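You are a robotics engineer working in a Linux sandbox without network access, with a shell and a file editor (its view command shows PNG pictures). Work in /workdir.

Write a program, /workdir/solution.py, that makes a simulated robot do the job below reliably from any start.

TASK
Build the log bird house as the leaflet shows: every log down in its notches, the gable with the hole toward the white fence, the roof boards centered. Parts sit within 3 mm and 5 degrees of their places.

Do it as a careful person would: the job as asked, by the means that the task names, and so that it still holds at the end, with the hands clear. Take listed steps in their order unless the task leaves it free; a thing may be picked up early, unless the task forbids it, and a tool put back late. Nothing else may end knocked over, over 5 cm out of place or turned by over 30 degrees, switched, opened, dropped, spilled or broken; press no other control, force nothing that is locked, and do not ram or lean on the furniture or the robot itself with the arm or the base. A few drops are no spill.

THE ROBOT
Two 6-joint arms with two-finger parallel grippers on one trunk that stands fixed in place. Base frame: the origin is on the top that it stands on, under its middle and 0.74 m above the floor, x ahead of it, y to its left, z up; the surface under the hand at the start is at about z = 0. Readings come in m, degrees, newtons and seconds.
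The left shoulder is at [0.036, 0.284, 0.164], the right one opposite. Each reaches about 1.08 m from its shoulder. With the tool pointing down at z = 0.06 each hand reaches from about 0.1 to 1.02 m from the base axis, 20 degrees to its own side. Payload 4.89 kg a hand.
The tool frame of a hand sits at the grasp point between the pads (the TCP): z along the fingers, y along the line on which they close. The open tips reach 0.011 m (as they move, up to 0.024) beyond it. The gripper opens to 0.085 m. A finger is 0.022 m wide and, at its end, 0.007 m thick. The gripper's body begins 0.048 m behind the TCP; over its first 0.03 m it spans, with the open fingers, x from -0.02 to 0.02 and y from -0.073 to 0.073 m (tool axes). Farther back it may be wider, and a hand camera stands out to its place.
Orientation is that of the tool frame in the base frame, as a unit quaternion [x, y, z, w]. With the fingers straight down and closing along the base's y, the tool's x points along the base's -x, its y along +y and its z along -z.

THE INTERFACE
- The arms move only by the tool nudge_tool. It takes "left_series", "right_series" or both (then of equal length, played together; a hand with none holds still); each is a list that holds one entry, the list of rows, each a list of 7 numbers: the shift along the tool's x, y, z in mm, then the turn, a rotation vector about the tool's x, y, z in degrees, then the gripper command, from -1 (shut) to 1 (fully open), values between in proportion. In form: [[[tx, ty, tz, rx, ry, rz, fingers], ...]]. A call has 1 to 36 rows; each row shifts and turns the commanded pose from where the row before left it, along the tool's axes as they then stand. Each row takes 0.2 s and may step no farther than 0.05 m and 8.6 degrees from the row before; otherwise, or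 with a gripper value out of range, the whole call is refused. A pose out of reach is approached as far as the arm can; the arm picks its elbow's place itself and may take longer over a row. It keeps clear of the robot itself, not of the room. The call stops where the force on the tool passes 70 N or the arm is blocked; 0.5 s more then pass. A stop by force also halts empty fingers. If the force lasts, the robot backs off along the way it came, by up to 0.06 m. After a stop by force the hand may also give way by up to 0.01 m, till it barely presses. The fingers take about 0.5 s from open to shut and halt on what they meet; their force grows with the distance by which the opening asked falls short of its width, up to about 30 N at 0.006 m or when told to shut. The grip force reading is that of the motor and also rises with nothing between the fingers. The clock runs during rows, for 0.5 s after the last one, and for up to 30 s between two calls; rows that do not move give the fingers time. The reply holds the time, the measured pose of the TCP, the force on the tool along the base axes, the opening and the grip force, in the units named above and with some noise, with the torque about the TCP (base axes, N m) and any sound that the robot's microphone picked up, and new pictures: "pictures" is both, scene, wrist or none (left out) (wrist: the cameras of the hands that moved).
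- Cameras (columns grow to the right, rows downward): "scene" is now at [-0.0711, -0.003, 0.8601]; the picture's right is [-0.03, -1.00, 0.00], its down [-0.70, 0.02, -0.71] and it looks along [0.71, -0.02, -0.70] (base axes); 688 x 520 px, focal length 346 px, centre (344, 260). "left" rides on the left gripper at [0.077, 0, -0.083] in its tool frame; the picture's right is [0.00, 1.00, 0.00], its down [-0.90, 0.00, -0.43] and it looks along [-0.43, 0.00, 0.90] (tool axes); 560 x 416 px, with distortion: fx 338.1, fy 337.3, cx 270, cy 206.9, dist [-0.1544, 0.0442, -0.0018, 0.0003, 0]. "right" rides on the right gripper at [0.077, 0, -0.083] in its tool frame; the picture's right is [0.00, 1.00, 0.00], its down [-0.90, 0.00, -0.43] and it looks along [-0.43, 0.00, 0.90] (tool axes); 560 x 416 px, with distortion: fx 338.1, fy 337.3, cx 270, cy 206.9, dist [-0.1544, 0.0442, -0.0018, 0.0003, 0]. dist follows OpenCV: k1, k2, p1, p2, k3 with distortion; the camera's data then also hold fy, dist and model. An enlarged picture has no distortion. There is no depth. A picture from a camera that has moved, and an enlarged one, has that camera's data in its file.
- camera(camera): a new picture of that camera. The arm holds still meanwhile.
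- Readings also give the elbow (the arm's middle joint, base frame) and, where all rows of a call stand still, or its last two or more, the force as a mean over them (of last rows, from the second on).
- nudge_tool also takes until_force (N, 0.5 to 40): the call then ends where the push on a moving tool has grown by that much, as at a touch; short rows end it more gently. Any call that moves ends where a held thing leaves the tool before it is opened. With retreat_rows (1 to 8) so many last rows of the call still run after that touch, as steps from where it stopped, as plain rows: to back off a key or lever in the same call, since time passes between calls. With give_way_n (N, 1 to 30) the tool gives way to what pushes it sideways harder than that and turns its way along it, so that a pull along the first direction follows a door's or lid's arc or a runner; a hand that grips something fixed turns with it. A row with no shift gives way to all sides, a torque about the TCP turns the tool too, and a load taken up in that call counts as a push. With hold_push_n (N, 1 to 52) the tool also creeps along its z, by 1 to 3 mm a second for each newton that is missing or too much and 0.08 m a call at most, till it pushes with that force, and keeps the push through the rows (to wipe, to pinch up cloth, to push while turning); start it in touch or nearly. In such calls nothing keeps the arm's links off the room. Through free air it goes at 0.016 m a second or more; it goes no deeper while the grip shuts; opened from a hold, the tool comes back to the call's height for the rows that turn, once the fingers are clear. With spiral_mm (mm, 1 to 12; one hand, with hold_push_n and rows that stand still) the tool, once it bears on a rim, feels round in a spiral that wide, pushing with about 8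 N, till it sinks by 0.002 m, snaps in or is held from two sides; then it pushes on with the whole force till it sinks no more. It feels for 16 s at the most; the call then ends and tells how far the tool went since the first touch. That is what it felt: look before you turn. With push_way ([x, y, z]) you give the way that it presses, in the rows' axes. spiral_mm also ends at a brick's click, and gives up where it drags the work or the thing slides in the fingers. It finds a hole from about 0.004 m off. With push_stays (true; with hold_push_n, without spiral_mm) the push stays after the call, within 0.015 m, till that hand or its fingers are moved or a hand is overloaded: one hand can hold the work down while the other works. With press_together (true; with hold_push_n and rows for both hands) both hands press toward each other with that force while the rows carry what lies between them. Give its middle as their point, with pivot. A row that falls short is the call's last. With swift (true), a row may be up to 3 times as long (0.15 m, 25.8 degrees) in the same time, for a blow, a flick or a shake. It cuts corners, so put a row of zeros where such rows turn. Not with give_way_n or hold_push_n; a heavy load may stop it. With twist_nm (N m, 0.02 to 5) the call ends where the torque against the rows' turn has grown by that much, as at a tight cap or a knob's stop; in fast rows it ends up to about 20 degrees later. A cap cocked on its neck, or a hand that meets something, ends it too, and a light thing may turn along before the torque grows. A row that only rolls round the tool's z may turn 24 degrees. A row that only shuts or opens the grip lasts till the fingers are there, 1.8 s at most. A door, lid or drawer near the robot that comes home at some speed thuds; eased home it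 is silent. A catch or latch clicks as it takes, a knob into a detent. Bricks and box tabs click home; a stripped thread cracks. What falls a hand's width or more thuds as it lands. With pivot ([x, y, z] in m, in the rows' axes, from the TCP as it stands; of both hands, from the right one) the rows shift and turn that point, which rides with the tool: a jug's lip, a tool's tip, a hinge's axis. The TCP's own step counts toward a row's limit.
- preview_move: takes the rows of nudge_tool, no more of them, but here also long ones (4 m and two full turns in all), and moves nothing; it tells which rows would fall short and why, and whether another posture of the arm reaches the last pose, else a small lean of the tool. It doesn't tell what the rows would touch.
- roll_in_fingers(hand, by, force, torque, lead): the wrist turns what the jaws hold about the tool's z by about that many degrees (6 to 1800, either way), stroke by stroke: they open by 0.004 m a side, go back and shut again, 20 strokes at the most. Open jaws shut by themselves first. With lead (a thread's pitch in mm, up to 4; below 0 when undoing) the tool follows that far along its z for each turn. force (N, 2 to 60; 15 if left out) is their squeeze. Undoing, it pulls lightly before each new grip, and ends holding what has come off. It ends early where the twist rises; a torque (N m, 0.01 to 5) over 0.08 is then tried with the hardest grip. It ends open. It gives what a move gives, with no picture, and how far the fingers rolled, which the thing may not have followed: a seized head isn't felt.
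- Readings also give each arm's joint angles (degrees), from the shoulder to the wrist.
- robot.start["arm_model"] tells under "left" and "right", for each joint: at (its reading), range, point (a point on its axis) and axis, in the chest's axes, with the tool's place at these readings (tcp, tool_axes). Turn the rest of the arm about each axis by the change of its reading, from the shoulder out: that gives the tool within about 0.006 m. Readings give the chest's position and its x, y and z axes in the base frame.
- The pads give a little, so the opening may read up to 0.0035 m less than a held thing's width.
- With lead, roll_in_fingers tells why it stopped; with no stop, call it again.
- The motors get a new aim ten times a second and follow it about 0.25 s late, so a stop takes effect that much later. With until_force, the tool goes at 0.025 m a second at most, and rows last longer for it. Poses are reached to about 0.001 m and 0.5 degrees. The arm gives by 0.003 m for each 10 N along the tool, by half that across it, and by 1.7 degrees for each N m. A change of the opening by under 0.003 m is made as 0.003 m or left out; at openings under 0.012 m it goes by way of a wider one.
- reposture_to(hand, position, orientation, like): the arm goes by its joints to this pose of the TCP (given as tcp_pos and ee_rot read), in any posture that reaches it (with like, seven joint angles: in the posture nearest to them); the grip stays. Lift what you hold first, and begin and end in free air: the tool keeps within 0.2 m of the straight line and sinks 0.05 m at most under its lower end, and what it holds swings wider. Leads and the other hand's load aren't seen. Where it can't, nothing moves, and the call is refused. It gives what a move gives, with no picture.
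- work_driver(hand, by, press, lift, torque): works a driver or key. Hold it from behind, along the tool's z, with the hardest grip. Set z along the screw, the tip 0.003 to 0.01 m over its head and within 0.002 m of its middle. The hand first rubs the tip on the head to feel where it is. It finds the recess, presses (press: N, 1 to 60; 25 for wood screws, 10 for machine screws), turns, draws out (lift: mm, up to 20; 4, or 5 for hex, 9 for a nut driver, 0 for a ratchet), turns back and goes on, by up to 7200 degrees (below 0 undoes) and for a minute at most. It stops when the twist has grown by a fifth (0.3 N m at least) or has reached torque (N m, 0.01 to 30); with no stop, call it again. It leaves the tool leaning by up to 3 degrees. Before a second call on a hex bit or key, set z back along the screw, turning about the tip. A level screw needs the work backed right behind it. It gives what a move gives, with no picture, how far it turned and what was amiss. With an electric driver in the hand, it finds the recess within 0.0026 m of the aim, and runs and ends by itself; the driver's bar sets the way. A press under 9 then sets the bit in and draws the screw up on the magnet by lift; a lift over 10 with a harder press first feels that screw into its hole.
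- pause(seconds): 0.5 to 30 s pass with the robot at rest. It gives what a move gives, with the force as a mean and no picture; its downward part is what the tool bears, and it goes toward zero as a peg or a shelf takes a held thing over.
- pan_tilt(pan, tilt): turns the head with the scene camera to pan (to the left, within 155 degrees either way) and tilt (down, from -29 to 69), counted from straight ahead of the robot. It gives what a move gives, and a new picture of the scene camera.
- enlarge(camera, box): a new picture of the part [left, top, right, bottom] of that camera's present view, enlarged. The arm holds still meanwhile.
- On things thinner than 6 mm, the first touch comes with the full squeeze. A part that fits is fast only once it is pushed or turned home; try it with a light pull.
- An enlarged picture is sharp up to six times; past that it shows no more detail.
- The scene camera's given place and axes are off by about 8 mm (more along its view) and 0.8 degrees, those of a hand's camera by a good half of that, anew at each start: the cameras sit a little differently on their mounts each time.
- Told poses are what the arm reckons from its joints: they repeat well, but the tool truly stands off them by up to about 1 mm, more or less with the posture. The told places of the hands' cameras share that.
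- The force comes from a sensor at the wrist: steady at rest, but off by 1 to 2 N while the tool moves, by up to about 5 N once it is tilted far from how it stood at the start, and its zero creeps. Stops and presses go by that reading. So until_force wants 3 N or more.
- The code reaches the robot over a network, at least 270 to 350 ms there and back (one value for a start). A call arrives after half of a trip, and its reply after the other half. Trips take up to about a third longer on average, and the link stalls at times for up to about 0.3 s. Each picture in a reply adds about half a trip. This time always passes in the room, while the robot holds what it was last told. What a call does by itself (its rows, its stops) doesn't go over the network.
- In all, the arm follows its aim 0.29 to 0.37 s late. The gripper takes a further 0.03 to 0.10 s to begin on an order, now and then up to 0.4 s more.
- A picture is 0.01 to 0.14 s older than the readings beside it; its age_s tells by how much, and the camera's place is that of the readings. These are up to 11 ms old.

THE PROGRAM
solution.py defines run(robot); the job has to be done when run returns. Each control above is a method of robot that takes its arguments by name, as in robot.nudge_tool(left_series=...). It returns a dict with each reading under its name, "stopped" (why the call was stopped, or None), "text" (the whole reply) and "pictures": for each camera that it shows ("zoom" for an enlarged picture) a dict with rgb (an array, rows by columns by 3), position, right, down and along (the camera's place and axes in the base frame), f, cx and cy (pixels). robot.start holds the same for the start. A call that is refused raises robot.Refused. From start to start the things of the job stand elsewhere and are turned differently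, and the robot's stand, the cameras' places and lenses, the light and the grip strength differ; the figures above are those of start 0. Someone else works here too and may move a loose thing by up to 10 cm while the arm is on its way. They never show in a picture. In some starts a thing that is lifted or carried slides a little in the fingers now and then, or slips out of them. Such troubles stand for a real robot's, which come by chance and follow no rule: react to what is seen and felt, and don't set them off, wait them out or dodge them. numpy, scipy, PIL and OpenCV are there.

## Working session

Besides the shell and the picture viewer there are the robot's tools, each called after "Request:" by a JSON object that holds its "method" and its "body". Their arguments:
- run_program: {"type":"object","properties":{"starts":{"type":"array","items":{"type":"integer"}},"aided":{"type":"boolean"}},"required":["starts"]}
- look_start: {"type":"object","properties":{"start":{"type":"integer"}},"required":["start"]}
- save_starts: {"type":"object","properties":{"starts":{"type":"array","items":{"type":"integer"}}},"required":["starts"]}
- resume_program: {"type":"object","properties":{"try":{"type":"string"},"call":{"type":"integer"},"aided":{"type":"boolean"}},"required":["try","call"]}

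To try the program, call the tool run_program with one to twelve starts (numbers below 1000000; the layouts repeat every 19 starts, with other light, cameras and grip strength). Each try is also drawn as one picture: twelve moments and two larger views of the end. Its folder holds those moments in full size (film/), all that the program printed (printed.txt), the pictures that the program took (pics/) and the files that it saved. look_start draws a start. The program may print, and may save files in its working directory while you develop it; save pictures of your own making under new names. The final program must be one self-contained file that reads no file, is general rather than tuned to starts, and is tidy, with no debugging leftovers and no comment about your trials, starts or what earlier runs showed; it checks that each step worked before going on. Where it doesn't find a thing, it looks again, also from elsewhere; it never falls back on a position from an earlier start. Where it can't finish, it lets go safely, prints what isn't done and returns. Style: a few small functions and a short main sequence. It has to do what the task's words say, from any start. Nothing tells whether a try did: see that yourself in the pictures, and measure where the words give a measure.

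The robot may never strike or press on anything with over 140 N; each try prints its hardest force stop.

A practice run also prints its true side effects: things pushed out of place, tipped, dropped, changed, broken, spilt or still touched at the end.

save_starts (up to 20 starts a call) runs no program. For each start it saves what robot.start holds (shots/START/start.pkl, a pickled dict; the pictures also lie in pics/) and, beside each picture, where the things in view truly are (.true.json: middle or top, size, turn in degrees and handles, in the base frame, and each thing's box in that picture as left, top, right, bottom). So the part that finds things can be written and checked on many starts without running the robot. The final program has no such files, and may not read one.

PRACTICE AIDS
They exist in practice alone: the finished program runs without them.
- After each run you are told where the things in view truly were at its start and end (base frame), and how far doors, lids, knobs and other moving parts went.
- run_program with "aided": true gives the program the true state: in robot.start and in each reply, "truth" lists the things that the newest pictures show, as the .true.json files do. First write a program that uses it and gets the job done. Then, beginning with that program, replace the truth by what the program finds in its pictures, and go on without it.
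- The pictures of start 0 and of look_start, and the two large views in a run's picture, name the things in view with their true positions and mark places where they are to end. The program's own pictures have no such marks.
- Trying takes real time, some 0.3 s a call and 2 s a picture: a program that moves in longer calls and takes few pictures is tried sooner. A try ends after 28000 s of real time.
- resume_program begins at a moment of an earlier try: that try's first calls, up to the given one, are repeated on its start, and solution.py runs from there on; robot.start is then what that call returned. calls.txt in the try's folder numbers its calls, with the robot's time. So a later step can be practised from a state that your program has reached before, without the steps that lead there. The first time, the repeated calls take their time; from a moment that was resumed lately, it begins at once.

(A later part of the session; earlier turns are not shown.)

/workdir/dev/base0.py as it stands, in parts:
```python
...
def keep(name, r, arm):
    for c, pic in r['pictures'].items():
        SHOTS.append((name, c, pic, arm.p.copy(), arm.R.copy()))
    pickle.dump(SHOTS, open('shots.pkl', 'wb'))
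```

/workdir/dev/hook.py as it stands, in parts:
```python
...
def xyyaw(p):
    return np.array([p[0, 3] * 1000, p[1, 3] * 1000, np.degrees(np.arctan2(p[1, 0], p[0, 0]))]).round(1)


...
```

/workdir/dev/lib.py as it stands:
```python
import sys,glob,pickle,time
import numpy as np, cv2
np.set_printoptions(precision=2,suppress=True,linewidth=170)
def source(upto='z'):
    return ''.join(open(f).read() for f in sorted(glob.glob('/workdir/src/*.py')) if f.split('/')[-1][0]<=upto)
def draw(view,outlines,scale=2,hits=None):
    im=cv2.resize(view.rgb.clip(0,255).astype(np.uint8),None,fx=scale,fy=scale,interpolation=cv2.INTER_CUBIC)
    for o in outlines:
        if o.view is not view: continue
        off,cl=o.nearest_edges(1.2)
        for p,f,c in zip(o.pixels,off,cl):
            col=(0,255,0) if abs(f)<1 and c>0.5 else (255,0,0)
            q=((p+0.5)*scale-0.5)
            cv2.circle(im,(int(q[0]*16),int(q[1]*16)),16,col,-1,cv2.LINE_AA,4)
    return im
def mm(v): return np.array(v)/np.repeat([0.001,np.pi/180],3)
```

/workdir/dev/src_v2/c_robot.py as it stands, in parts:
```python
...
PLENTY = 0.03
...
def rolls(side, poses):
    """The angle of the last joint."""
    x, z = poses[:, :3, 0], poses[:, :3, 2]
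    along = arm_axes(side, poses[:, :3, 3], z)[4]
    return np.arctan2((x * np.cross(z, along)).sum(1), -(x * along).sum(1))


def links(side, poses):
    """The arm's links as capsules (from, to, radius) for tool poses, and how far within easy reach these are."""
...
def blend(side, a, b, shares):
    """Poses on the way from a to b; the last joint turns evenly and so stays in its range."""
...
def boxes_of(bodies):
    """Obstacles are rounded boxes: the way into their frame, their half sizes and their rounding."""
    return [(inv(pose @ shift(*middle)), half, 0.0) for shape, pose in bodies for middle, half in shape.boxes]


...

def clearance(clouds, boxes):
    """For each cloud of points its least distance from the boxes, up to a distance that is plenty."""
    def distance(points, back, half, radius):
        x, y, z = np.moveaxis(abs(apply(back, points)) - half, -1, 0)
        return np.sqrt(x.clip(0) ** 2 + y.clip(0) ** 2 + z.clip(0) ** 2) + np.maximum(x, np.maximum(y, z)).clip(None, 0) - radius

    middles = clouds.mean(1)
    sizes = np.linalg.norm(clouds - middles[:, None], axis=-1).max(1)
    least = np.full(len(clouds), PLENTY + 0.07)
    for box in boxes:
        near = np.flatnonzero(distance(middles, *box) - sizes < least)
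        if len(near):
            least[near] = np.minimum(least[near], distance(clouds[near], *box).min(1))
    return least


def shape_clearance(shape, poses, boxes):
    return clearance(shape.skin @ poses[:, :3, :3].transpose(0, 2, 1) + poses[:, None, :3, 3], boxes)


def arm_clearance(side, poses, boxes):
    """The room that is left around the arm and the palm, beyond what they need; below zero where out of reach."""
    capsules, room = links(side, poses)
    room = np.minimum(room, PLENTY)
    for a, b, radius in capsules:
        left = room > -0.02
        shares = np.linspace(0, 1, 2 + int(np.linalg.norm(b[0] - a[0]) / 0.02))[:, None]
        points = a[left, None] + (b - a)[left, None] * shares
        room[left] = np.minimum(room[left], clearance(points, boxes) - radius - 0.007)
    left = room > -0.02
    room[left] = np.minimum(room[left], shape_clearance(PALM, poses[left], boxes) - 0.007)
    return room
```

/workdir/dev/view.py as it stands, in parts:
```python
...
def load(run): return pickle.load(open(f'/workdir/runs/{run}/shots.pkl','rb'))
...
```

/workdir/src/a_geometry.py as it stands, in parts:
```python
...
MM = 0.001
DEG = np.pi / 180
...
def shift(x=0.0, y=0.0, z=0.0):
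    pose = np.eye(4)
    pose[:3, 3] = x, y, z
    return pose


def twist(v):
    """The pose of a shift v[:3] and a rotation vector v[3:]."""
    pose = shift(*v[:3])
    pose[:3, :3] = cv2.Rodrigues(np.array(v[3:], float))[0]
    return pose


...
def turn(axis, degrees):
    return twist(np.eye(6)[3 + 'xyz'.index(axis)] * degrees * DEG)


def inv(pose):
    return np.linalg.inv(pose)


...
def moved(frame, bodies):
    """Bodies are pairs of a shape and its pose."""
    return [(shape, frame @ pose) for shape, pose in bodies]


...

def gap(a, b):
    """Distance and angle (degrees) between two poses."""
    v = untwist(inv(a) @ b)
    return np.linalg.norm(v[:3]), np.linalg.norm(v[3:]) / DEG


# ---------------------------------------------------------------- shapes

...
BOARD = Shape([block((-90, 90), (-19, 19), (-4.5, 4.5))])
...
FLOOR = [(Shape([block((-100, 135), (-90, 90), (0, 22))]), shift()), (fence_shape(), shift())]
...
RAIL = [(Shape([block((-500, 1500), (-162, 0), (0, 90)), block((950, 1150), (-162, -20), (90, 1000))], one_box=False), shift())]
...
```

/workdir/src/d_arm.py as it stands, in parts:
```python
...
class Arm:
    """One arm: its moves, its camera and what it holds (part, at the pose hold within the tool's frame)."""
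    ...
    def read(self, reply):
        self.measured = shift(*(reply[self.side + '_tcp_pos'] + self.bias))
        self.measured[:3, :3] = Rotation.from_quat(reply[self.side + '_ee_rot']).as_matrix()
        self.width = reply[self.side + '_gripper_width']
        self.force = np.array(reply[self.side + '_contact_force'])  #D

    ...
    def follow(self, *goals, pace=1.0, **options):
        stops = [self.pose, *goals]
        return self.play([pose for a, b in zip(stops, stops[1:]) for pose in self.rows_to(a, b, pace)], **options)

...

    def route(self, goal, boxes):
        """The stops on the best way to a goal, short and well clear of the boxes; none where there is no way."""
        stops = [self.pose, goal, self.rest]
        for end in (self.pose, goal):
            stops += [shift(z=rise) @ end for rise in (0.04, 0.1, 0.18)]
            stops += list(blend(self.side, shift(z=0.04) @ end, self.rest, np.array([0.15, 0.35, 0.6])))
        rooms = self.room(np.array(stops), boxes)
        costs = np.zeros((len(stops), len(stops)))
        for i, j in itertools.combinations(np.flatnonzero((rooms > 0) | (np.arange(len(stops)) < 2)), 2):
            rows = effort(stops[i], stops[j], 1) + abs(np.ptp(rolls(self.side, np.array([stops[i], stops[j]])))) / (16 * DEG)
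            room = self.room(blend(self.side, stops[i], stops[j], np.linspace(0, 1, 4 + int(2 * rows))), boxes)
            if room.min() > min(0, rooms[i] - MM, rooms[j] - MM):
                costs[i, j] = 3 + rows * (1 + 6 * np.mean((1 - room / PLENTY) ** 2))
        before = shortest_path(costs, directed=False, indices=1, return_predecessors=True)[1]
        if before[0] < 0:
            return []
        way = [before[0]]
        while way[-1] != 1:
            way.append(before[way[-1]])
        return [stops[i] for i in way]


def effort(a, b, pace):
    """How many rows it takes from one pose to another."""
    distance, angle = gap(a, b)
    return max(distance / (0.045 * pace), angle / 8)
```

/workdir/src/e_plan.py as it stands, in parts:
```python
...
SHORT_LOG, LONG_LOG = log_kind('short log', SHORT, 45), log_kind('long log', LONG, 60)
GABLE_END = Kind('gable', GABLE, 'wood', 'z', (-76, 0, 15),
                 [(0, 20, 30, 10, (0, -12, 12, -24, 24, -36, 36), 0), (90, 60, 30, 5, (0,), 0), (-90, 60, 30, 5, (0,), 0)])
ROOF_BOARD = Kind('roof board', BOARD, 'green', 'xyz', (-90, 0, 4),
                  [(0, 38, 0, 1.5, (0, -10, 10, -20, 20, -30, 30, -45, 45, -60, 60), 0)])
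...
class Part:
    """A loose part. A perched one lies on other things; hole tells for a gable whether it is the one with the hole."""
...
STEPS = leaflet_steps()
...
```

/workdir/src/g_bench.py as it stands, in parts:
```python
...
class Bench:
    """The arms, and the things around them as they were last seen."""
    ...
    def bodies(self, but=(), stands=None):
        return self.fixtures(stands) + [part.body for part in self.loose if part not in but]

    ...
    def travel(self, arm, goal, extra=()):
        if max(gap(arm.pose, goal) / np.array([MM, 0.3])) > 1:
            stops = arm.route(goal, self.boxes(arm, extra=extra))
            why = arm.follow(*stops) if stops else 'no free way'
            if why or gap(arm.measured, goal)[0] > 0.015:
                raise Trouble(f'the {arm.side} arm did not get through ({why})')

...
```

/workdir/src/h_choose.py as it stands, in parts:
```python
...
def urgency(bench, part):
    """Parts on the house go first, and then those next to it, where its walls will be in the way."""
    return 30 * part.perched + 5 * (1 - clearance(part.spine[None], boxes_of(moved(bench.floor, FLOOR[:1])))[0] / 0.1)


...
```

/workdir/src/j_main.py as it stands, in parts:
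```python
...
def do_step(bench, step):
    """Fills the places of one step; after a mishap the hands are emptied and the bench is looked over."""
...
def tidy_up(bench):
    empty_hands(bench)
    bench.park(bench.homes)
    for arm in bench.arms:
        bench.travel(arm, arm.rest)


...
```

View /workdir/v/a.png

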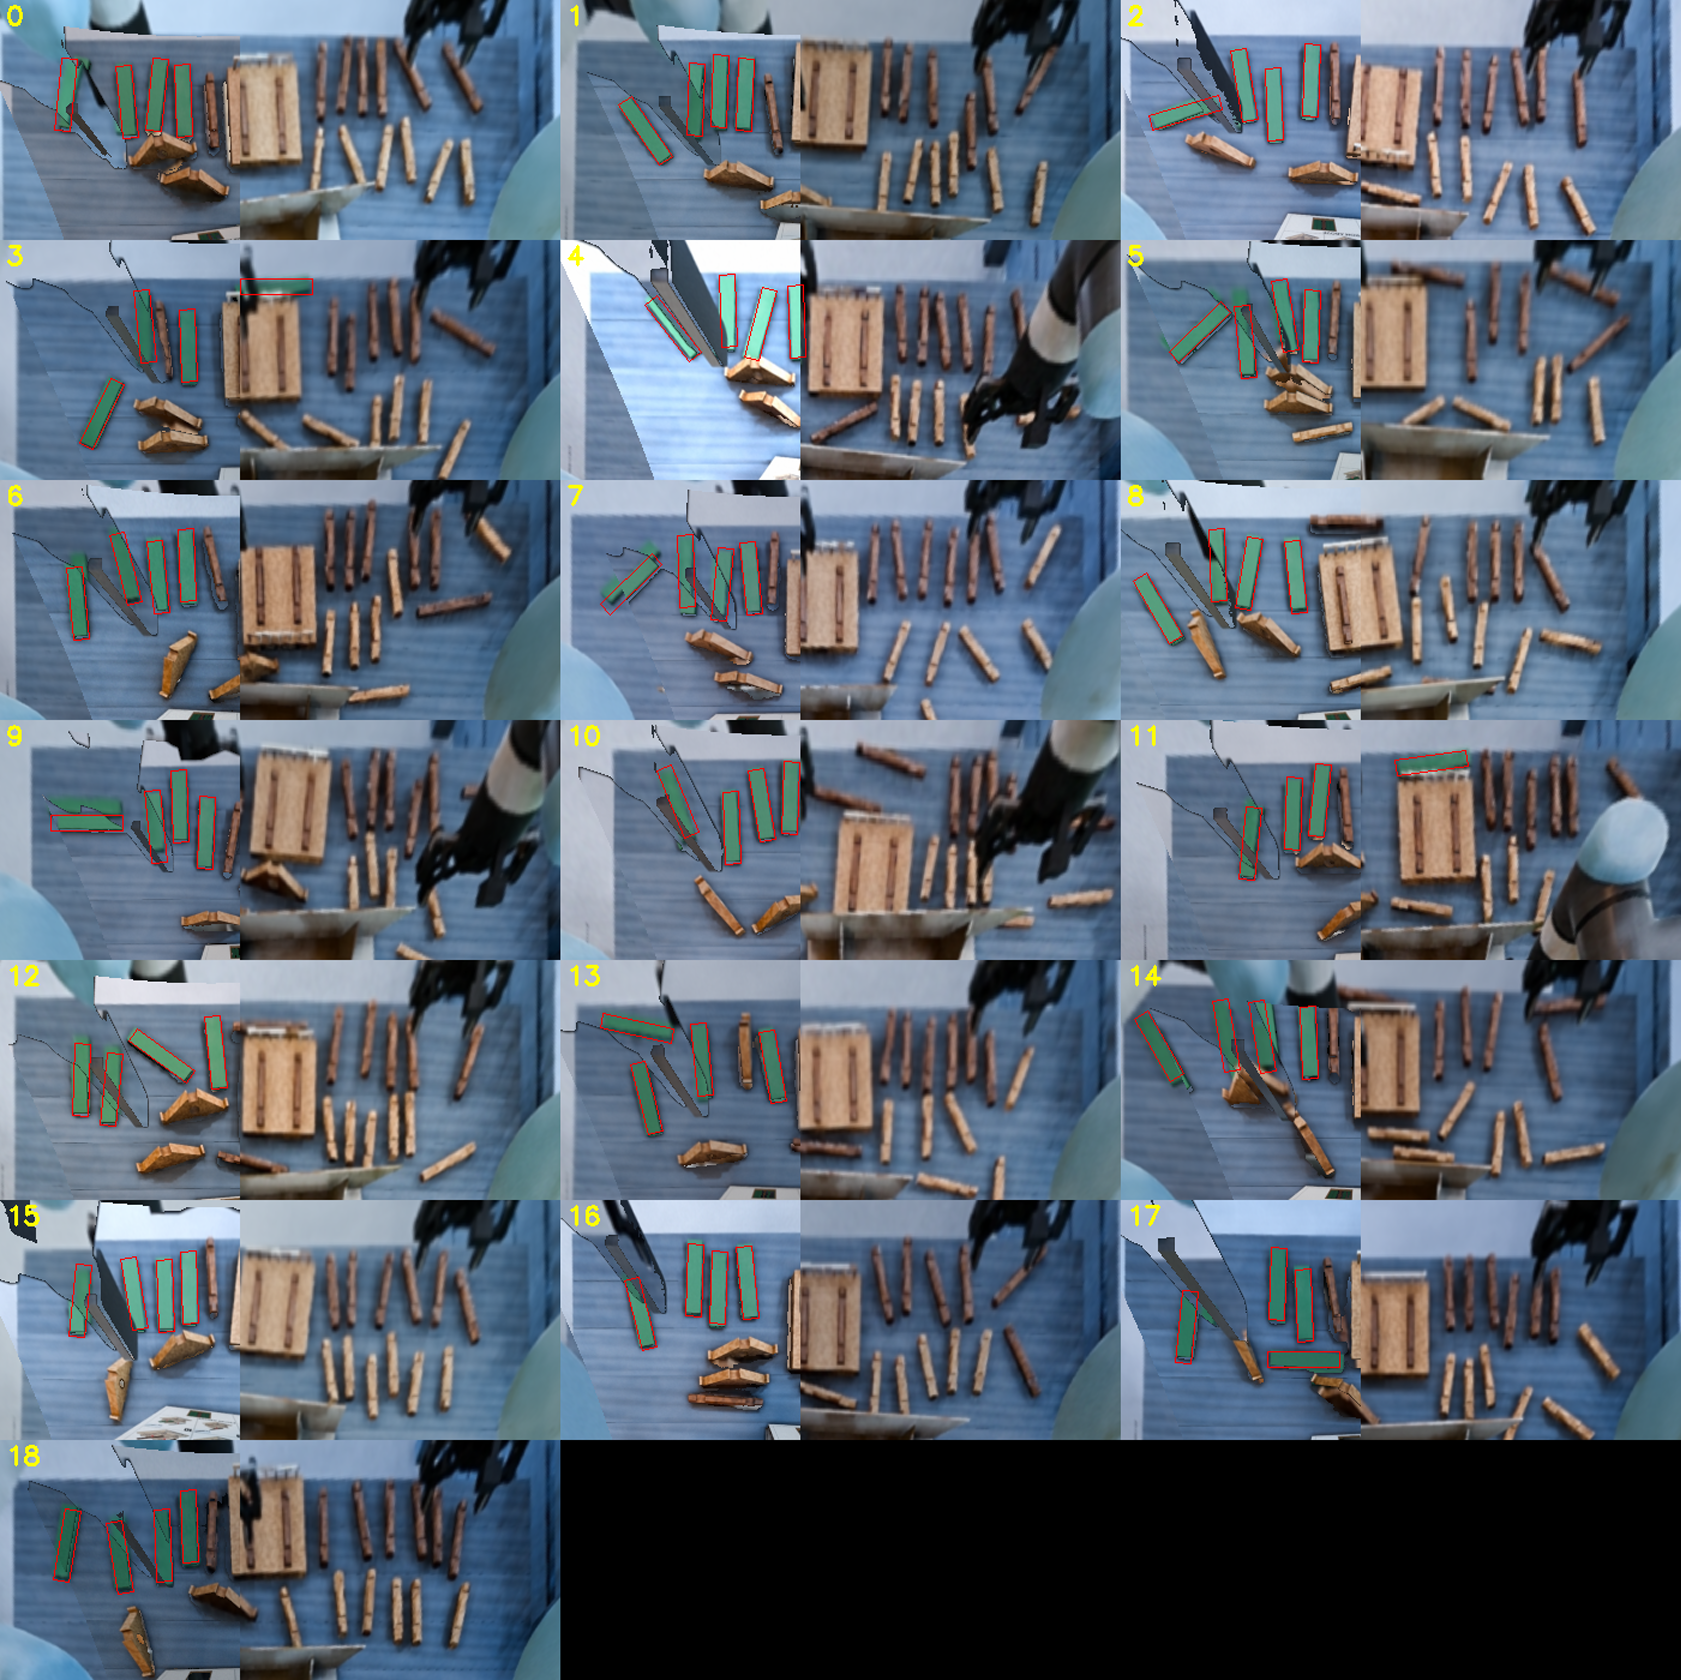

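```bash
cd /workdir; cat > dev/dry.py <<'E'
# kinematic dry run of the planner: python3 dev/dry.py [-v] layouts...
import sys; sys.path.insert(0,'/workdir/dev')
from lib import *
import json, types, builtins
exec(source('j'))
exec('def xyyaw'+open('/workdir/dev/hook.py').read().split('def xyyaw')[1].split('_notes')[0])
def truth(n): return json.load(open(f'/workdir/shots/{n%19}/pics/000_scene.true.json'))['things']
def floor_of(n):
    fl=truth(n)[0]; return shift(*fl['centre'][:2])@turn('z',fl['yaw']-90)@shift(-0.0175)
CB={0:.031,1:.04,2:.03,3:.03,4:-.02,5:.027,6:.03,7:.045,8:.097,9:-.017,10:-.09,11:-.08}
LF={0:(563,58,-171.5),1:(554,-58,176),2:(572,69,174),3:(554,-60,180),4:(554,-45,174),5:(566,-62,176),6:(539,68,177),7:(541,113,180),8:(557,42,-175),9:(563,-14,-177),10:(563,-120,-178),11:(555,-40,-177)}
BOARDS=pickle.load(open('/workdir/dev/boards.pkl','rb'))
V='-v' in sys.argv; LOG=[]
def print(*a):
    t=' '.join(map(str,a)); LOG.append(t)
    if V and not t.startswith(('    ','stand opt')): builtins.print(t)
note=dump=lambda *a:None
ROBOT=types.SimpleNamespace(_n=0); ROWS=[0]
def play(self,poses,**o):
    if len(poses): self.pose=self.measured=poses[-1]
    ROWS[0]+=len(poses)+5; self.force=0
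    if self.asked>0: self.width=self.asked
    elif not self.part and not getattr(self,'got',0): self.width=0
Arm.play=play
def grip(self,opening):
    self.asked=opening; self.got=opening==0; self.width=opening or 0.003
Arm.grip=grip
Arm.look=lambda self: None
class Fit:
    def __init__(s,views,bodies,guess,*a): s.pose=guess; s.match=1; s.support=10
stands_out=lambda *a: True
def close_on(arm,grasp,tool):
    arm.follow(tool); arm.asked=0; arm.width=grasp.width*MM; arm.got=1
see_hold=lambda arm,fresh=False: None
see_house=lambda *a: None
def check_seat(bench,view,part,place): bench.built.append(place)
def find_stands(self):
    for arm in self.arms: self.travel(arm,arm.rest)
Bench.find_stands=find_stands
_set_down=set_down
def set_down(bench,arm):
    part=arm.part; keep=[]
    global choose_spot
    cs=choose_spot
    def wrap(*a): keep.append(cs(*a)); return keep[0]
    choose_spot=wrap
    try: r=_set_down(bench,arm)
    finally: choose_spot=cs
    part.pose=keep[0]; part.penalty=0; bench.loose.append(part); return r
Bench.take_stock=lambda self,spots: None
def make(n):
    st=pickle.load(open(f'/workdir/shots/{n}/start.pkl','rb'))
    b=Bench(types.SimpleNamespace(start=st)); b.floor=floor_of(n)
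    lf=LF.get(n,(555,0,180)); b.stands=[shift(.066,CB.get(n,0.03)),shift(lf[0]*MM,lf[1]*MM)@turn('z',lf[2])]; b.homes=list(b.stands)
    b.rail=moved(shift(0,-0.62),RAIL)
    for t in truth(n)[1:]:
        k=SHORT_LOG if 'short' in t['name'] else LONG_LOG if 'long' in t['name'] else GABLE_END
        p=Part(k,shift(*t['centre'][:2])@turn('z',t['yaw'])@k.rests[0]); b.loose.append(p)
        if k is GABLE_END: p.hole='entrance' in t['name']
    for x,y,yaw in BOARDS[n]:
        g=[shift((x+dx)*MM,(y+dy)*MM)@turn('z',yaw+da)@ROOF_BOARD.rests[0] for dx in (0,-10,10,-20,20) for dy in (0,-6,6,-12,12) for da in (0,-3,3)]
        c=shape_clearance(BOARD,np.array(g),boxes_of(b.bodies()))
        b.loose.append(Part(ROOF_BOARD,g[np.argmax(c.clip(None,0.018))]))
    for a in b.arms: a.pose=a.measured=a.rest
    return b
if __name__=='__main__':
  for n in [int(a) for a in sys.argv[1:] if a!='-v']:
    b=make(n); LOG.clear(); ROWS[0]=0; t0=time.time(); end='ok'
    try:
        if 'clear_way' in globals(): clear_way(b)
        for step in STEPS: do_step(b,step)
        tidy_up(b)
    except Trouble as e: end='FAIL '+str(e)
    costs=[float(l.split()[1]) for l in LOG if l.startswith('  cost')]
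    builtins.print(n,end,'built',len(b.built),'carries',sum(l.startswith('stand opt') for l in LOG),'setdowns',sum('set down' in l for l in LOG),'handovers',sum('hand over' in l for l in LOG),
      'leans',sum(l.startswith('  take') and not l.endswith('lean 0') for l in LOG),'rows %ds'%(ROWS[0]*.2),'cpu %ds'%(time.time()-t0),'costs',np.round(costs).astype(int),set(l for l in LOG if l.startswith('Looking')),flush=True)
E
(OMP_NUM_THREADS=1 python3 dev/dry.py 0 2 4 6 8 10 12 14 16 18 > v/dry_a.txt 2>&1 &) ; OMP_NUM_THREADS=1 timeout 570 python3 dev/dry.py 1 3 5 7 9 11 13 15 17 > v/dry_b.txt 2>&1; cat v/dry_a.txt v/dry_b.txt
```

```text
0 FAIL the ridge log could not be put in built 14 carries 14 setdowns 0 handovers 0 leans 0 rows 390s cpu 158s costs [2 4 4 2 1 4 1 3 0 4 1 3 0 5 6 6 6 6 6 6 6 6 6 6 6 6] {'Looking again: the left arm did not get through (no free way).'}
2 FAIL the gable with the hole could not be put in built 13 carries 4 setdowns 0 handovers 0 leans 0 rows 381s cpu 103s costs [ 3  5  0  6  0  2  0  3  0  2  0  3  2  0  2  4  6  8 10 12 14 16 18 20] {'Looking again: the right arm did not get through (no free way).'}
4 FAIL the upper roof board could not be put in built 18 carries 6 setdowns 0 handovers 0 leans 1 rows 552s cpu 124s costs [5 2 0 5 0 0 0 0 0 7 0 0 1 0 0 5 8 0] {'Looking again: no roof board can be reached.'}
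6 FAIL the ridge log could not be put in built 14 carries 4 setdowns 0 handovers 0 leans 0 rows 419s cpu 130s costs [ 1  3  1  5  0  0  0  0  0  0  0  0  0  5  0  2  4  6  8 10 12 14 16 18 20 22] {'Looking again: the left arm did not get through (no free way).'}
1 ok built 19 carries 6 setdowns 0 handovers 0 leans 0 rows 573s cpu 119s costs [ 5  7  0  2  0  2  0  1  0  2  0  1  0  3  1  2 12  4  8] set()
3 FAIL the upper roof board could not be put in built 18 carries 6 setdowns 0 handovers 0 leans 0 rows 546s cpu 145s costs [2 5 0 2 0 4 6 6 0 0 0 5 0 1 0 2 0 0 7 5] {'Looking again: no roof board can be reached.', 'Looking again: the left arm did not get through (no free way).'}
5 ok built 19 carries 8 setdowns 0 handovers 0 leans 0 rows 637s cpu 142s costs [2 5 0 2 0 6 0 0 0 1 0 0 0 3 4 4 8 0 5] set()
7 ok built 19 carries 8 setdowns 0 handovers 0 leans 0 rows 647s cpu 154s costs [0 3 3 2 0 3 0 6 0 6 0 0 0 2 0 2 5 5 1] set()
```

```bash
cd /workdir; pkill -f dry.py; cat v/dry_a.txt | tail -n +5; (OMP_NUM_THREADS=1 timeout 300 python3 dev/dry.py -v 2 > v/d2.txt 2>&1 &); OMP_NUM_THREADS=1 timeout 300 python3 -m cProfile -o v/prof dev/dry.py -v 0 > v/d0.txt 2>&1; head -90 v/d0.txt | tail -42; grep -A14 "gable with the hole call" v/d2.txt | head -24; python3 -c "
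import pstats; pstats.Stats('v/prof').sort_stats('cumtime').print_stats(22)" | tail -28 | cut -c1-130
```

```text
gable with the hole call 0
  cost 2.1 
  take right gable [679. 192.  85.] +12/+35 lean 0
  put right plain gable [-60.   0.  88.]
gable with the hole call 0
  cost 0.0 
  take left gable [738. 444.  70.] +0/+0 lean 0
Looking again: the right arm did not get through (no free way).
gable with the hole call 0
  cost 2.0 
  take left gable [738. 444.  70.] +0/+0 lean 0
Looking again: the right arm did not get through (no free way).
gable with the hole call 0
  cost 4.0 
  take left gable [738. 444.  70.] +0/+0 lean 0
Looking again: the right arm did not get through (no free way).
gable with the hole call 0
  cost 6.0 
  take left gable [738. 444.  70.] +0/+0 lean 0
Looking again: the right arm did not get through (no free way).
gable with the hole call 0
  cost 8.0 
  take left gable [738. 444.  70.] +0/+0 lean 0
Looking again: the right arm did not get through (no free way).Traceback (most recent call last):
  File "<string>", line 2, in <module>
    import pstats; pstats.Stats('v/prof').sort_stats('cumtime').print_stats(22)
                   ~~~~~~~~~~~~^^^^^^^^^^
    self.init(arg)
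    ~~~~~~~~~^^^^^
    self.load_stats(arg)
    ~~~~~~~~~~~~~~~^^^^^
    with open(arg, 'rb') as f:
         ~~~~^^^^^^^^^^^
FileNotFoundError: [Errno 2] No such file or directory: 'v/prof'
```

```bash
cd /workdir; cat > dev/prof.py <<'E'
import sys,cProfile,pstats
sys.argv=['x']
exec(open('/workdir/dev/dry.py').read().split("if __name__")[0])
b=make(2)
pr=cProfile.Profile(); pr.enable()
for step in STEPS[:2]: do_step(b,step)
pr.disable(); pstats.Stats(pr).sort_stats('cumtime').print_stats(28)
E
OMP_NUM_THREADS=1 python3 dev/prof.py | cut -c1-120 | tail -36; nproc; uptime
```

```text
         68054893 function calls (68051389 primitive calls) in 78.311 seconds

   Ordered by: cumulative time
   List reduced from 362 to 28 due to restriction <28>

   ncalls  tottime  percall  cumtime  percall filename:lineno(function)
        2    0.000    0.000   78.311   39.155 <string>:1442(do_step)
        4    0.001    0.000   78.310   19.578 <string>:1406(fill)
    21504    5.019    0.000   71.026    0.003 <string>:496(clearance)
     1911    0.955    0.000   65.529    0.034 <string>:516(arm_clearance)
       28    0.001    0.000   63.136    2.255 <string>:934(travel)
       17    0.072    0.004   63.009    3.706 <string>:605(route)
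     1628    0.077    0.000   60.492    0.037 <string>:595(room)
  1350004   18.651    0.000   55.883    0.000 <string>:498(distance)
        4    0.000    0.000   39.292    9.823 <string>:1111(park)
        4    0.007    0.002   30.796    7.699 <string>:1085(carry_stand)
     4157    0.495    0.000   17.720    0.004 <string>:512(shape_clearance)
        4    0.001    0.000   14.579    3.645 <string>:1291(take)
        4    0.001    0.000   13.428    3.357 <string>:1348(put)
  5400106    2.632    0.000   13.334    0.000 {method 'clip' of 'numpy.ndarray' objects}
       12    0.000    0.000   10.893    0.908 <string>:941(take_turn)
        4    0.067    0.017   10.501    2.625 <string>:1153(choose_part)
       90    0.054    0.001   10.304    0.114 <string>:740(cramp)
        2    0.000    0.000    8.491    4.246 <string>:37(find_stands)
       41    0.002    0.000    8.223    0.201 <string>:1133(put_costs)
       36    0.002    0.000    7.718    0.214 <string>:1142(prospects)
  1350152    6.983    0.000    6.983    0.000 <string>:52(apply)
      144    0.002    0.000    2.217    0.015 <string>:758(cheapest)
       49    0.001    0.000    2.202    0.045 <string>:1170(<lambda>)


2
 13:55:37 up 10:20,  0 users,  load average: 0.98, 1.33, 1.06
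```

```bash
cd /workdir; python3 - <<'E'
f='src/c_robot.py'
s=open(f).read()
a=s.index("def clearance("); b=s.index("def arm_clearance(")
s=s[:a]+'''def clearance(clouds, boxes, plenty=PLENTY + 0.01):
    """For each cloud of points its least distance from the boxes, up to a distance that is plenty."""
    backs, halves, radii = (np.array(column, np.float32) for column in zip(*boxes))

    def distances(points, k):
        beyond = abs(backs[k, :3, :3] @ points + backs[k, :3, 3:]) - halves[k, :, None]
        return np.sqrt((np.maximum(beyond, 0) ** 2).sum(1)) + np.minimum(beyond.max(1), 0) - radii[k, None]

    clouds = clouds.astype(np.float32).transpose(0, 2, 1)
    middles = clouds.mean(2)
    sizes = np.sqrt(((clouds - middles[..., None]) ** 2).sum(1).max(1))
    near, cloud = np.nonzero(distances(middles.T, slice(None)) - sizes < plenty)
    least = np.full(len(clouds), plenty)
    for part in (slice(first, first + 500) for first in range(0, len(near), 500)):
        np.minimum.at(least, cloud[part], distances(clouds[cloud[part]], near[part]).min(1))
    return least


def shape_clearance(shape, poses, boxes):
    return clearance(shape.skin @ poses[:, :3, :3].transpose(0, 2, 1) + poses[:, None, :3, 3], boxes)


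'''+s[b:]
s=s.replace("clearance(points, boxes) - radius - 0.007)","clearance(points, boxes, radius + 0.04) - radius - 0.007)")
open(f,'w').write(s)
f='src/h_choose.py'
s=open(f).read()
s=s.replace("boxes_of(moved(bench.floor, FLOOR[:1])))[0] / 0.1)","boxes_of(moved(bench.floor, FLOOR[:1])), 0.1)[0] / 0.1)")
open(f,'w').write(s)
f='src/d_arm.py'
s=open(f).read()
a=s.index("    def route("); b=s.index("def effort(")
s=s[:a]+'''    def route(self, goal, boxes):
        """The stops on a good way to a goal; where the usual stops don't do, others around both ends are tried."""
        stops, chance = [self.pose, goal, self.rest], np.random.default_rng(0)
        for end in (self.pose, goal):
            stops += [shift(z=rise) @ end for rise in (0.04, 0.1, 0.18)]
            stops += list(blend(self.side, shift(z=0.04) @ end, self.rest, np.array([0.15, 0.35, 0.6])))
        way = self.way_through(np.array(stops), boxes)
        for size in () if way else np.linspace(0.1, 1, 60):
            for end in (self.pose, goal):
                stops.append(shift(*size * chance.normal((0, 0, 0.1), 0.07)) @ end @ twist(np.r_[0, 0, 0, size * chance.normal(0, 0.35, 3)]))
        return way or self.way_through(np.array(stops), boxes)

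    def way_through(self, stops, boxes):
        """The way from the first stop to the second that is short and well clear of the boxes; empty if there is none."""
        rooms = self.room(stops, boxes)
        free = (rooms > 0) | (np.arange(len(stops)) < 2)
        stops, rooms, angles = stops[free], rooms[free], rolls(self.side, stops[free])
        rows = np.array([[effort(a, b, 1) for a in stops] for b in stops]) + abs(angles - angles[:, None]) / (16 * DEG)
        costs, known = 3 + rows, set()
        while len(known) < 500:
            before, way = shortest_path(costs, directed=False, indices=1, return_predecessors=True)[1], [0]
            while before[way[-1]] >= 0:
                way.append(before[way[-1]])
            legs = {(min(leg), max(leg)) for leg in zip(way, way[1:])} - known
            if not legs:
                return list(stops[way[1:]])
            for i, j in legs:
                room = self.room(blend(self.side, stops[i], stops[j], np.linspace(0, 1, 4 + int(2 * rows[i, j]))), boxes)
                passable = room.min() > min(0, rooms[i] - MM, rooms[j] - MM)
                costs[i, j] = costs[j, i] = passable * (3 + rows[i, j] * (1 + 6 * np.mean((1 - room / PLENTY) ** 2)))
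            known |= legs
        return []


'''+s[b:]
open(f,'w').write(s)
f='src/a_geometry.py'
s=open(f).read()
a=s.index("def gap("); b=s.index("# ---------------------------------------------------------------- shapes")
s=s[:a]+'''def gap(a, b):
    """Distance and angle (degrees) between two poses."""
    cosine = ((a[:3, :3] * b[:3, :3]).sum() - 1) / 2
    return np.linalg.norm(a[:3, 3] - b[:3, 3]), np.arccos(min(1, max(-1, cosine))) / DEG


'''+s[b:]
open(f,'w').write(s)
E
OMP_NUM_THREADS=1 python3 dev/prof.py | cut -c1-120 | tail -36 | head -24
```

```text
         1926700 function calls (1922486 primitive calls) in 5.600 seconds

   Ordered by: cumulative time
   List reduced from 368 to 28 due to restriction <28>

   ncalls  tottime  percall  cumtime  percall filename:lineno(function)
        2    0.000    0.000    5.600    2.800 <string>:1456(do_step)
        4    0.001    0.000    5.600    1.400 <string>:1420(fill)
        4    0.079    0.020    3.707    0.927 <string>:1167(choose_part)
       90    0.052    0.001    3.095    0.034 <string>:754(cramp)
     4838    0.340    0.000    3.042    0.001 <string>:496(clearance)
      421    0.196    0.000    2.964    0.007 <string>:518(arm_clearance)
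       41    0.002    0.000    2.895    0.071 <string>:1147(put_costs)
       36    0.002    0.000    2.834    0.079 <string>:1156(prospects)
      901    0.232    0.000    1.911    0.002 <string>:514(shape_clearance)
     8407    1.023    0.000    1.419    0.000 <string>:500(distances)
        4    0.000    0.000    1.273    0.318 <string>:1125(park)
        4    0.005    0.001    1.225    0.306 <string>:1099(carry_stand)
    51501    1.177    0.000    1.177    0.000 {method 'reduce' of 'numpy.ufunc' objects}
       28    0.001    0.000    1.093    0.039 <string>:948(travel)
       17    0.002    0.000    1.010    0.059 <string>:607(route)
       17    0.030    0.002    0.984    0.058 <string>:619(way_through)
      322    0.003    0.000    0.802    0.002 <string>:940(boxes)
     1013    0.119    0.000    0.676    0.001 <string>:440(links)
```

```bash
cd /workdir; cat > dev/dryall.sh <<'E'
#!/bin/bash
export OMP_NUM_THREADS=1
python3 dev/dry.py 0 2 4 6 8 10 12 14 16 18 > v/dry_a.txt 2>&1 &
python3 dev/dry.py 1 3 5 7 9 11 13 15 17 > v/dry_b.txt 2>&1
wait; sort -n v/dry_a.txt v/dry_b.txt
E
bash dev/dryall.sh
```

```text
0 ok built 19 carries 8 setdowns 0 handovers 0 leans 0 rows 642s cpu 23s costs [2 4 4 2 1 4 1 3 0 4 1 3 0 5 6 2 7 0 5] set()
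1 ok built 19 carries 6 setdowns 0 handovers 0 leans 0 rows 573s cpu 14s costs [ 5  7  0  2  0  2  0  1  0  2  0  1  0  3  1  2 12  4  8] set()
2 ok built 19 carries 8 setdowns 0 handovers 0 leans 0 rows 611s cpu 16s costs [ 3  5  0  6  0  2  0  3  0  2  0  3  2  0  1  2 10  0  6] set()
3 FAIL the upper roof board could not be put in built 18 carries 6 setdowns 0 handovers 0 leans 0 rows 558s cpu 20s costs [2 5 0 2 0 4 1 5 0 1 0 1 0 2 0 0 7 5] {'Looking again: no roof board can be reached.'}
4 FAIL the upper roof board could not be put in built 18 carries 6 setdowns 0 handovers 0 leans 1 rows 552s cpu 22s costs [5 2 0 5 0 0 0 0 0 7 0 0 1 0 0 5 8 0] {'Looking again: no roof board can be reached.'}
5 ok built 19 carries 8 setdowns 0 handovers 0 leans 0 rows 637s cpu 21s costs [2 5 0 2 0 6 0 0 0 1 0 0 0 3 4 4 8 0 5] set()
6 ok built 19 carries 6 setdowns 0 handovers 0 leans 0 rows 579s cpu 21s costs [ 1  3  1  5  0  0  0  0  0  0  0  0  0  5  0  0 10  0  4] set()
7 ok built 19 carries 8 setdowns 0 handovers 0 leans 0 rows 647s cpu 24s costs [0 3 3 2 0 3 0 6 0 6 0 0 0 2 0 2 5 5 1] set()
8 FAIL the ridge log could not be put in built 14 carries 6 setdowns 11 handovers 0 leans 1 rows 486s cpu 78s costs [ 0  5  3  0  0  1  5  0  0  2  0  1  0  2 17] {'Looking again: the left arm did not get through (no free way).'}
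9 ok built 19 carries 8 setdowns 0 handovers 0 leans 0 rows 614s cpu 16s costs [ 5  6  0  2  0  1  0  0  0  2  0  0  1  0  0  1 13  5  7] set()
10 ok built 19 carries 6 setdowns 1 handovers 0 leans 0 rows 588s cpu 36s costs [ 1  5  0  0  0  0  0  0  0  0  0  0  0  0  2  1  7  0  5 10] {'Looking again: the left arm did not get through (no free way).'}
11 FAIL the upper roof board could not be put in built 18 carries 4 setdowns 1 handovers 0 leans 1 rows 529s cpu 21s costs [ 1  5  0  0  0  0  0  0  0  1  0  5  0  1  8  1 15  0  5] {'Looking again: no roof board can be reached.'}
12 FAIL the ridge log could not be put in built 14 carries 4 setdowns 11 handovers 0 leans 0 rows 426s cpu 72s costs [ 0  4  0  1  0  4  0  1  0  4  0  5  2  0 11] {'Looking again: the left arm did not get through (no free way).'}
13 ok built 19 carries 6 setdowns 0 handovers 0 leans 0 rows 572s cpu 19s costs [1 4 1 5 0 0 0 0 0 0 0 0 1 4 0 2 1 4 7] set()
14 FAIL the ridge log could not be put in built 14 carries 8 setdowns 11 handovers 0 leans 1 rows 529s cpu 76s costs [ 2  4  1  5  0  1  3  5  0  1  0  5  0  5 22] {'Looking again: the right arm did not get through (no free way).'}
15 ok built 19 carries 12 setdowns 0 handovers 0 leans 0 rows 712s cpu 16s costs [5 2 0 8 0 1 0 1 0 1 0 2 0 8 6 4 7 5 3] set()
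16 ok built 19 carries 12 setdowns 0 handovers 0 leans 0 rows 731s cpu 22s costs [0 5 0 3 0 0 3 6 0 0 0 0 0 5 5 5 1 0 2] set()
17 FAIL the long log in layer 1 could not be put in built 2 carries 12 setdowns 0 handovers 0 leans 0 rows 42s cpu 57s costs [3 4 5 5 5 5 5 5 5 5 5 5 5 5] {'Looking again: the right arm did not get through (no free way).'}
18 ok built 19 carries 16 setdowns 3 handovers 0 leans 0 rows 859s cpu 20s costs [ 5 14  2  0  5  0 14  2  6  4  0 14  8  6  4  0  8  7  2 14  0 10] set()
```

```bash
cd /workdir; cat > dev/why.py <<'E'
import sys
ARGS=sys.argv[1:]; sys.argv=['x']
exec(open('/workdir/dev/dry.py').read().split("if __name__")[0])
import traceback
def worst(arm,pose,b):
    names=['table']+['rail']*2+['cow card','cow base','leaf card','leaf base']
    boxes=b.boxes(arm); r=[arm.room(pose[None],[bx])[0] for bx in boxes]; i=np.argmin(r)
    return '%.1f (%s; limits %.1f)'%(r[i]*1000, names[i] if i<7 else 'box %d at %s'%(i,(inv(boxes[i][0])[:3,3]*1000).round()), links(arm.side,pose[None])[1][0]*1000)
_travel=Bench.travel
def travel(self,arm,goal,extra=()):
    try: _travel(self,arm,goal,extra)
    except Trouble:
        builtins.print('\n'.join(l for l in LOG[-8:] if not l.startswith('    ')))
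        builtins.print([f.name for f in traceback.extract_stack()][-4:],arm.side,'from',arm.pose[:3,3],arm.pose[:3,2],'roll',rolls(arm.side,arm.pose[None])/DEG,worst(arm,arm.pose,self),'\n to',goal[:3,3],goal[:3,2],'roll',rolls(arm.side,goal[None])/DEG,worst(arm,goal,self),'\n stands',[xyyaw(s) for s in self.stands],'floor',xyyaw(self.floor))
        raise KeyboardInterrupt
Bench.travel=travel
for n in map(int,ARGS):
    b=make(n); LOG.clear(); builtins.print('=====',n)
    try:
        for step in STEPS: do_step(b,step)
    except KeyboardInterrupt: pass
    except Trouble as e: builtins.print(e,[(p.kind.name,xyyaw(p.pose),xyyaw(inv(b.floor)@p.pose)) for p in b.loose],xyyaw(b.floor))
E
export OMP_NUM_THREADS=1; python3 dev/why.py 8 12 14 17 > v/a.txt & python3 dev/why.py 10 3 4 11; wait; cat v/a.txt
```

```text
===== 10
  put left lower roof board [  0.  62. 116.]
lower roof board call 0
  cost 6.9 
  take left roof board [908. 197.  10.] +30/+25 lean 0
  put left lower roof board [  0. -62. 116.]
['do_step', 'fill', 'put', 'travel'] left from [0.87 0.19 0.09] [ 0.42  0.07 -0.91] roll [-162.65] 9.3 (table; limits 9.3) 
 to [ 0.65 -0.16  0.16] [ 0.47  0.52 -0.71] roll [-145.03] 5.0 (box 57 at [ 550. -287.  425.]; limits 40.1) 
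 stands [array([125., 125.,   0.]), array([540., 220., 180.])] floor [700.6 -74.5  -5. ]
===== 3
the upper roof board could not be put in [('roof board', array([1004.,    8.,  -90.]), array([183. , -46.8, -92. ]))] [819.5  48.4   2. ]
===== 4
the upper roof board could not be put in [('roof board', array([917., 110.,   2.]), array([ 78. , 141.1,   3. ]))] [836.5 -29.7  -1. ]
===== 11
the upper roof board could not be put in [('roof board', array([1013.,  -76.,  -82.]), array([204. ,  10.5, -84. ]))] [809.5 -93.6   2. ]
===== 8
ridge log call 0
  cost 16.8 park
stand options [8.76 8.76 8.76 8.76]
stand options [11.85 11.85 11.85 11.85]
  take left long log [1009.  130.   90.] +10/+16 lean -14
  put left ridge log [  0.   0. 146.]
['do_step', 'fill', 'put', 'travel'] left from [0.99 0.15 0.1 ] [ 0.25 -0.28 -0.93] roll [94.75] 26.9 (table; limits 26.9) 
 to [0.78 0.09 0.2 ] [ 0.27  0.03 -0.96] roll [-157.13] 10.6 (box 30 at [738.  65. 119.]; limits 19.0) 
 stands [array([ 125., -125.,    0.]), array([ 540., -220.,  180.])] floor [794.6  94.9   7. ]
===== 12
ridge log call 0
  cost 11.3 park
stand options [8.76 8.76 8.76 8.76]
stand options [11.85 11.85 11.85 11.85]
  take left long log [956.  25.  90.] +30/+55 lean 0
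  put left ridge log [  0.   0. 146.]
['do_step', 'fill', 'put', 'travel'] left from [0.96 0.08 0.09] [-0.   -0.82 -0.57] roll [91.34] 15.2 (table; limits 15.2) 
 to [0.73 0.01 0.19] [ 0.82 -0.01 -0.57] roll [-163.34] 8.1 (table; limits 8.1) 
 stands [array([ 125., -125.,    0.]), array([ 540., -220.,  180.])] floor [784.5   4.3  -1. ]
===== 14
ridge log call 0
  cost 22.3 park
stand options [8.76 8.76 8.76 8.76]
stand options [11.85 11.85 11.85 11.85]
  take right long log [ 997.   53. -103.] +80/+45 lean 0
  put right ridge log [  0.   0. 146.]
['do_step', 'fill', 'put', 'travel'] right from [ 0.97 -0.05  0.1 ] [ 0.16  0.69 -0.71] roll [-114.3] 19.2 (box 33 at [876. -49.  97.]; limits 21.1) 
 to [0.71 0.03 0.2 ] [ 0.71 -0.   -0.71] roll [156.73] 10.6 (box 30 at [756.   8. 119.]; limits 19.7) 
 stands [array([125., 125.,   0.]), array([540., 220., 180.])] floor [815.5  30.    0. ]
===== 17
  take right short log [ 608. -286.  -22.] +20/+35 lean 0
  put right short log in layer 1 [60.  0. 33.]
long log in layer 1 call 0
  cost 5.0 park
stand options [30.   30.    8.76  8.76]
['park', 'carry_stand', 'take_turn', 'travel'] right from [ 0.88 -0.    0.08] [ 0.    0.57 -0.82] roll [-102.06] 1.1 (cow card; limits 98.4) 
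 to [ 0.55 -0.27  0.43] [ 0.  0. -1.] roll [-1.86] 30.0 (table; limits 160.0) 
 stands [array([66., 30.,  0.]), array([555.,   0., 180.])] floor [815.5  30.    0. ]
```

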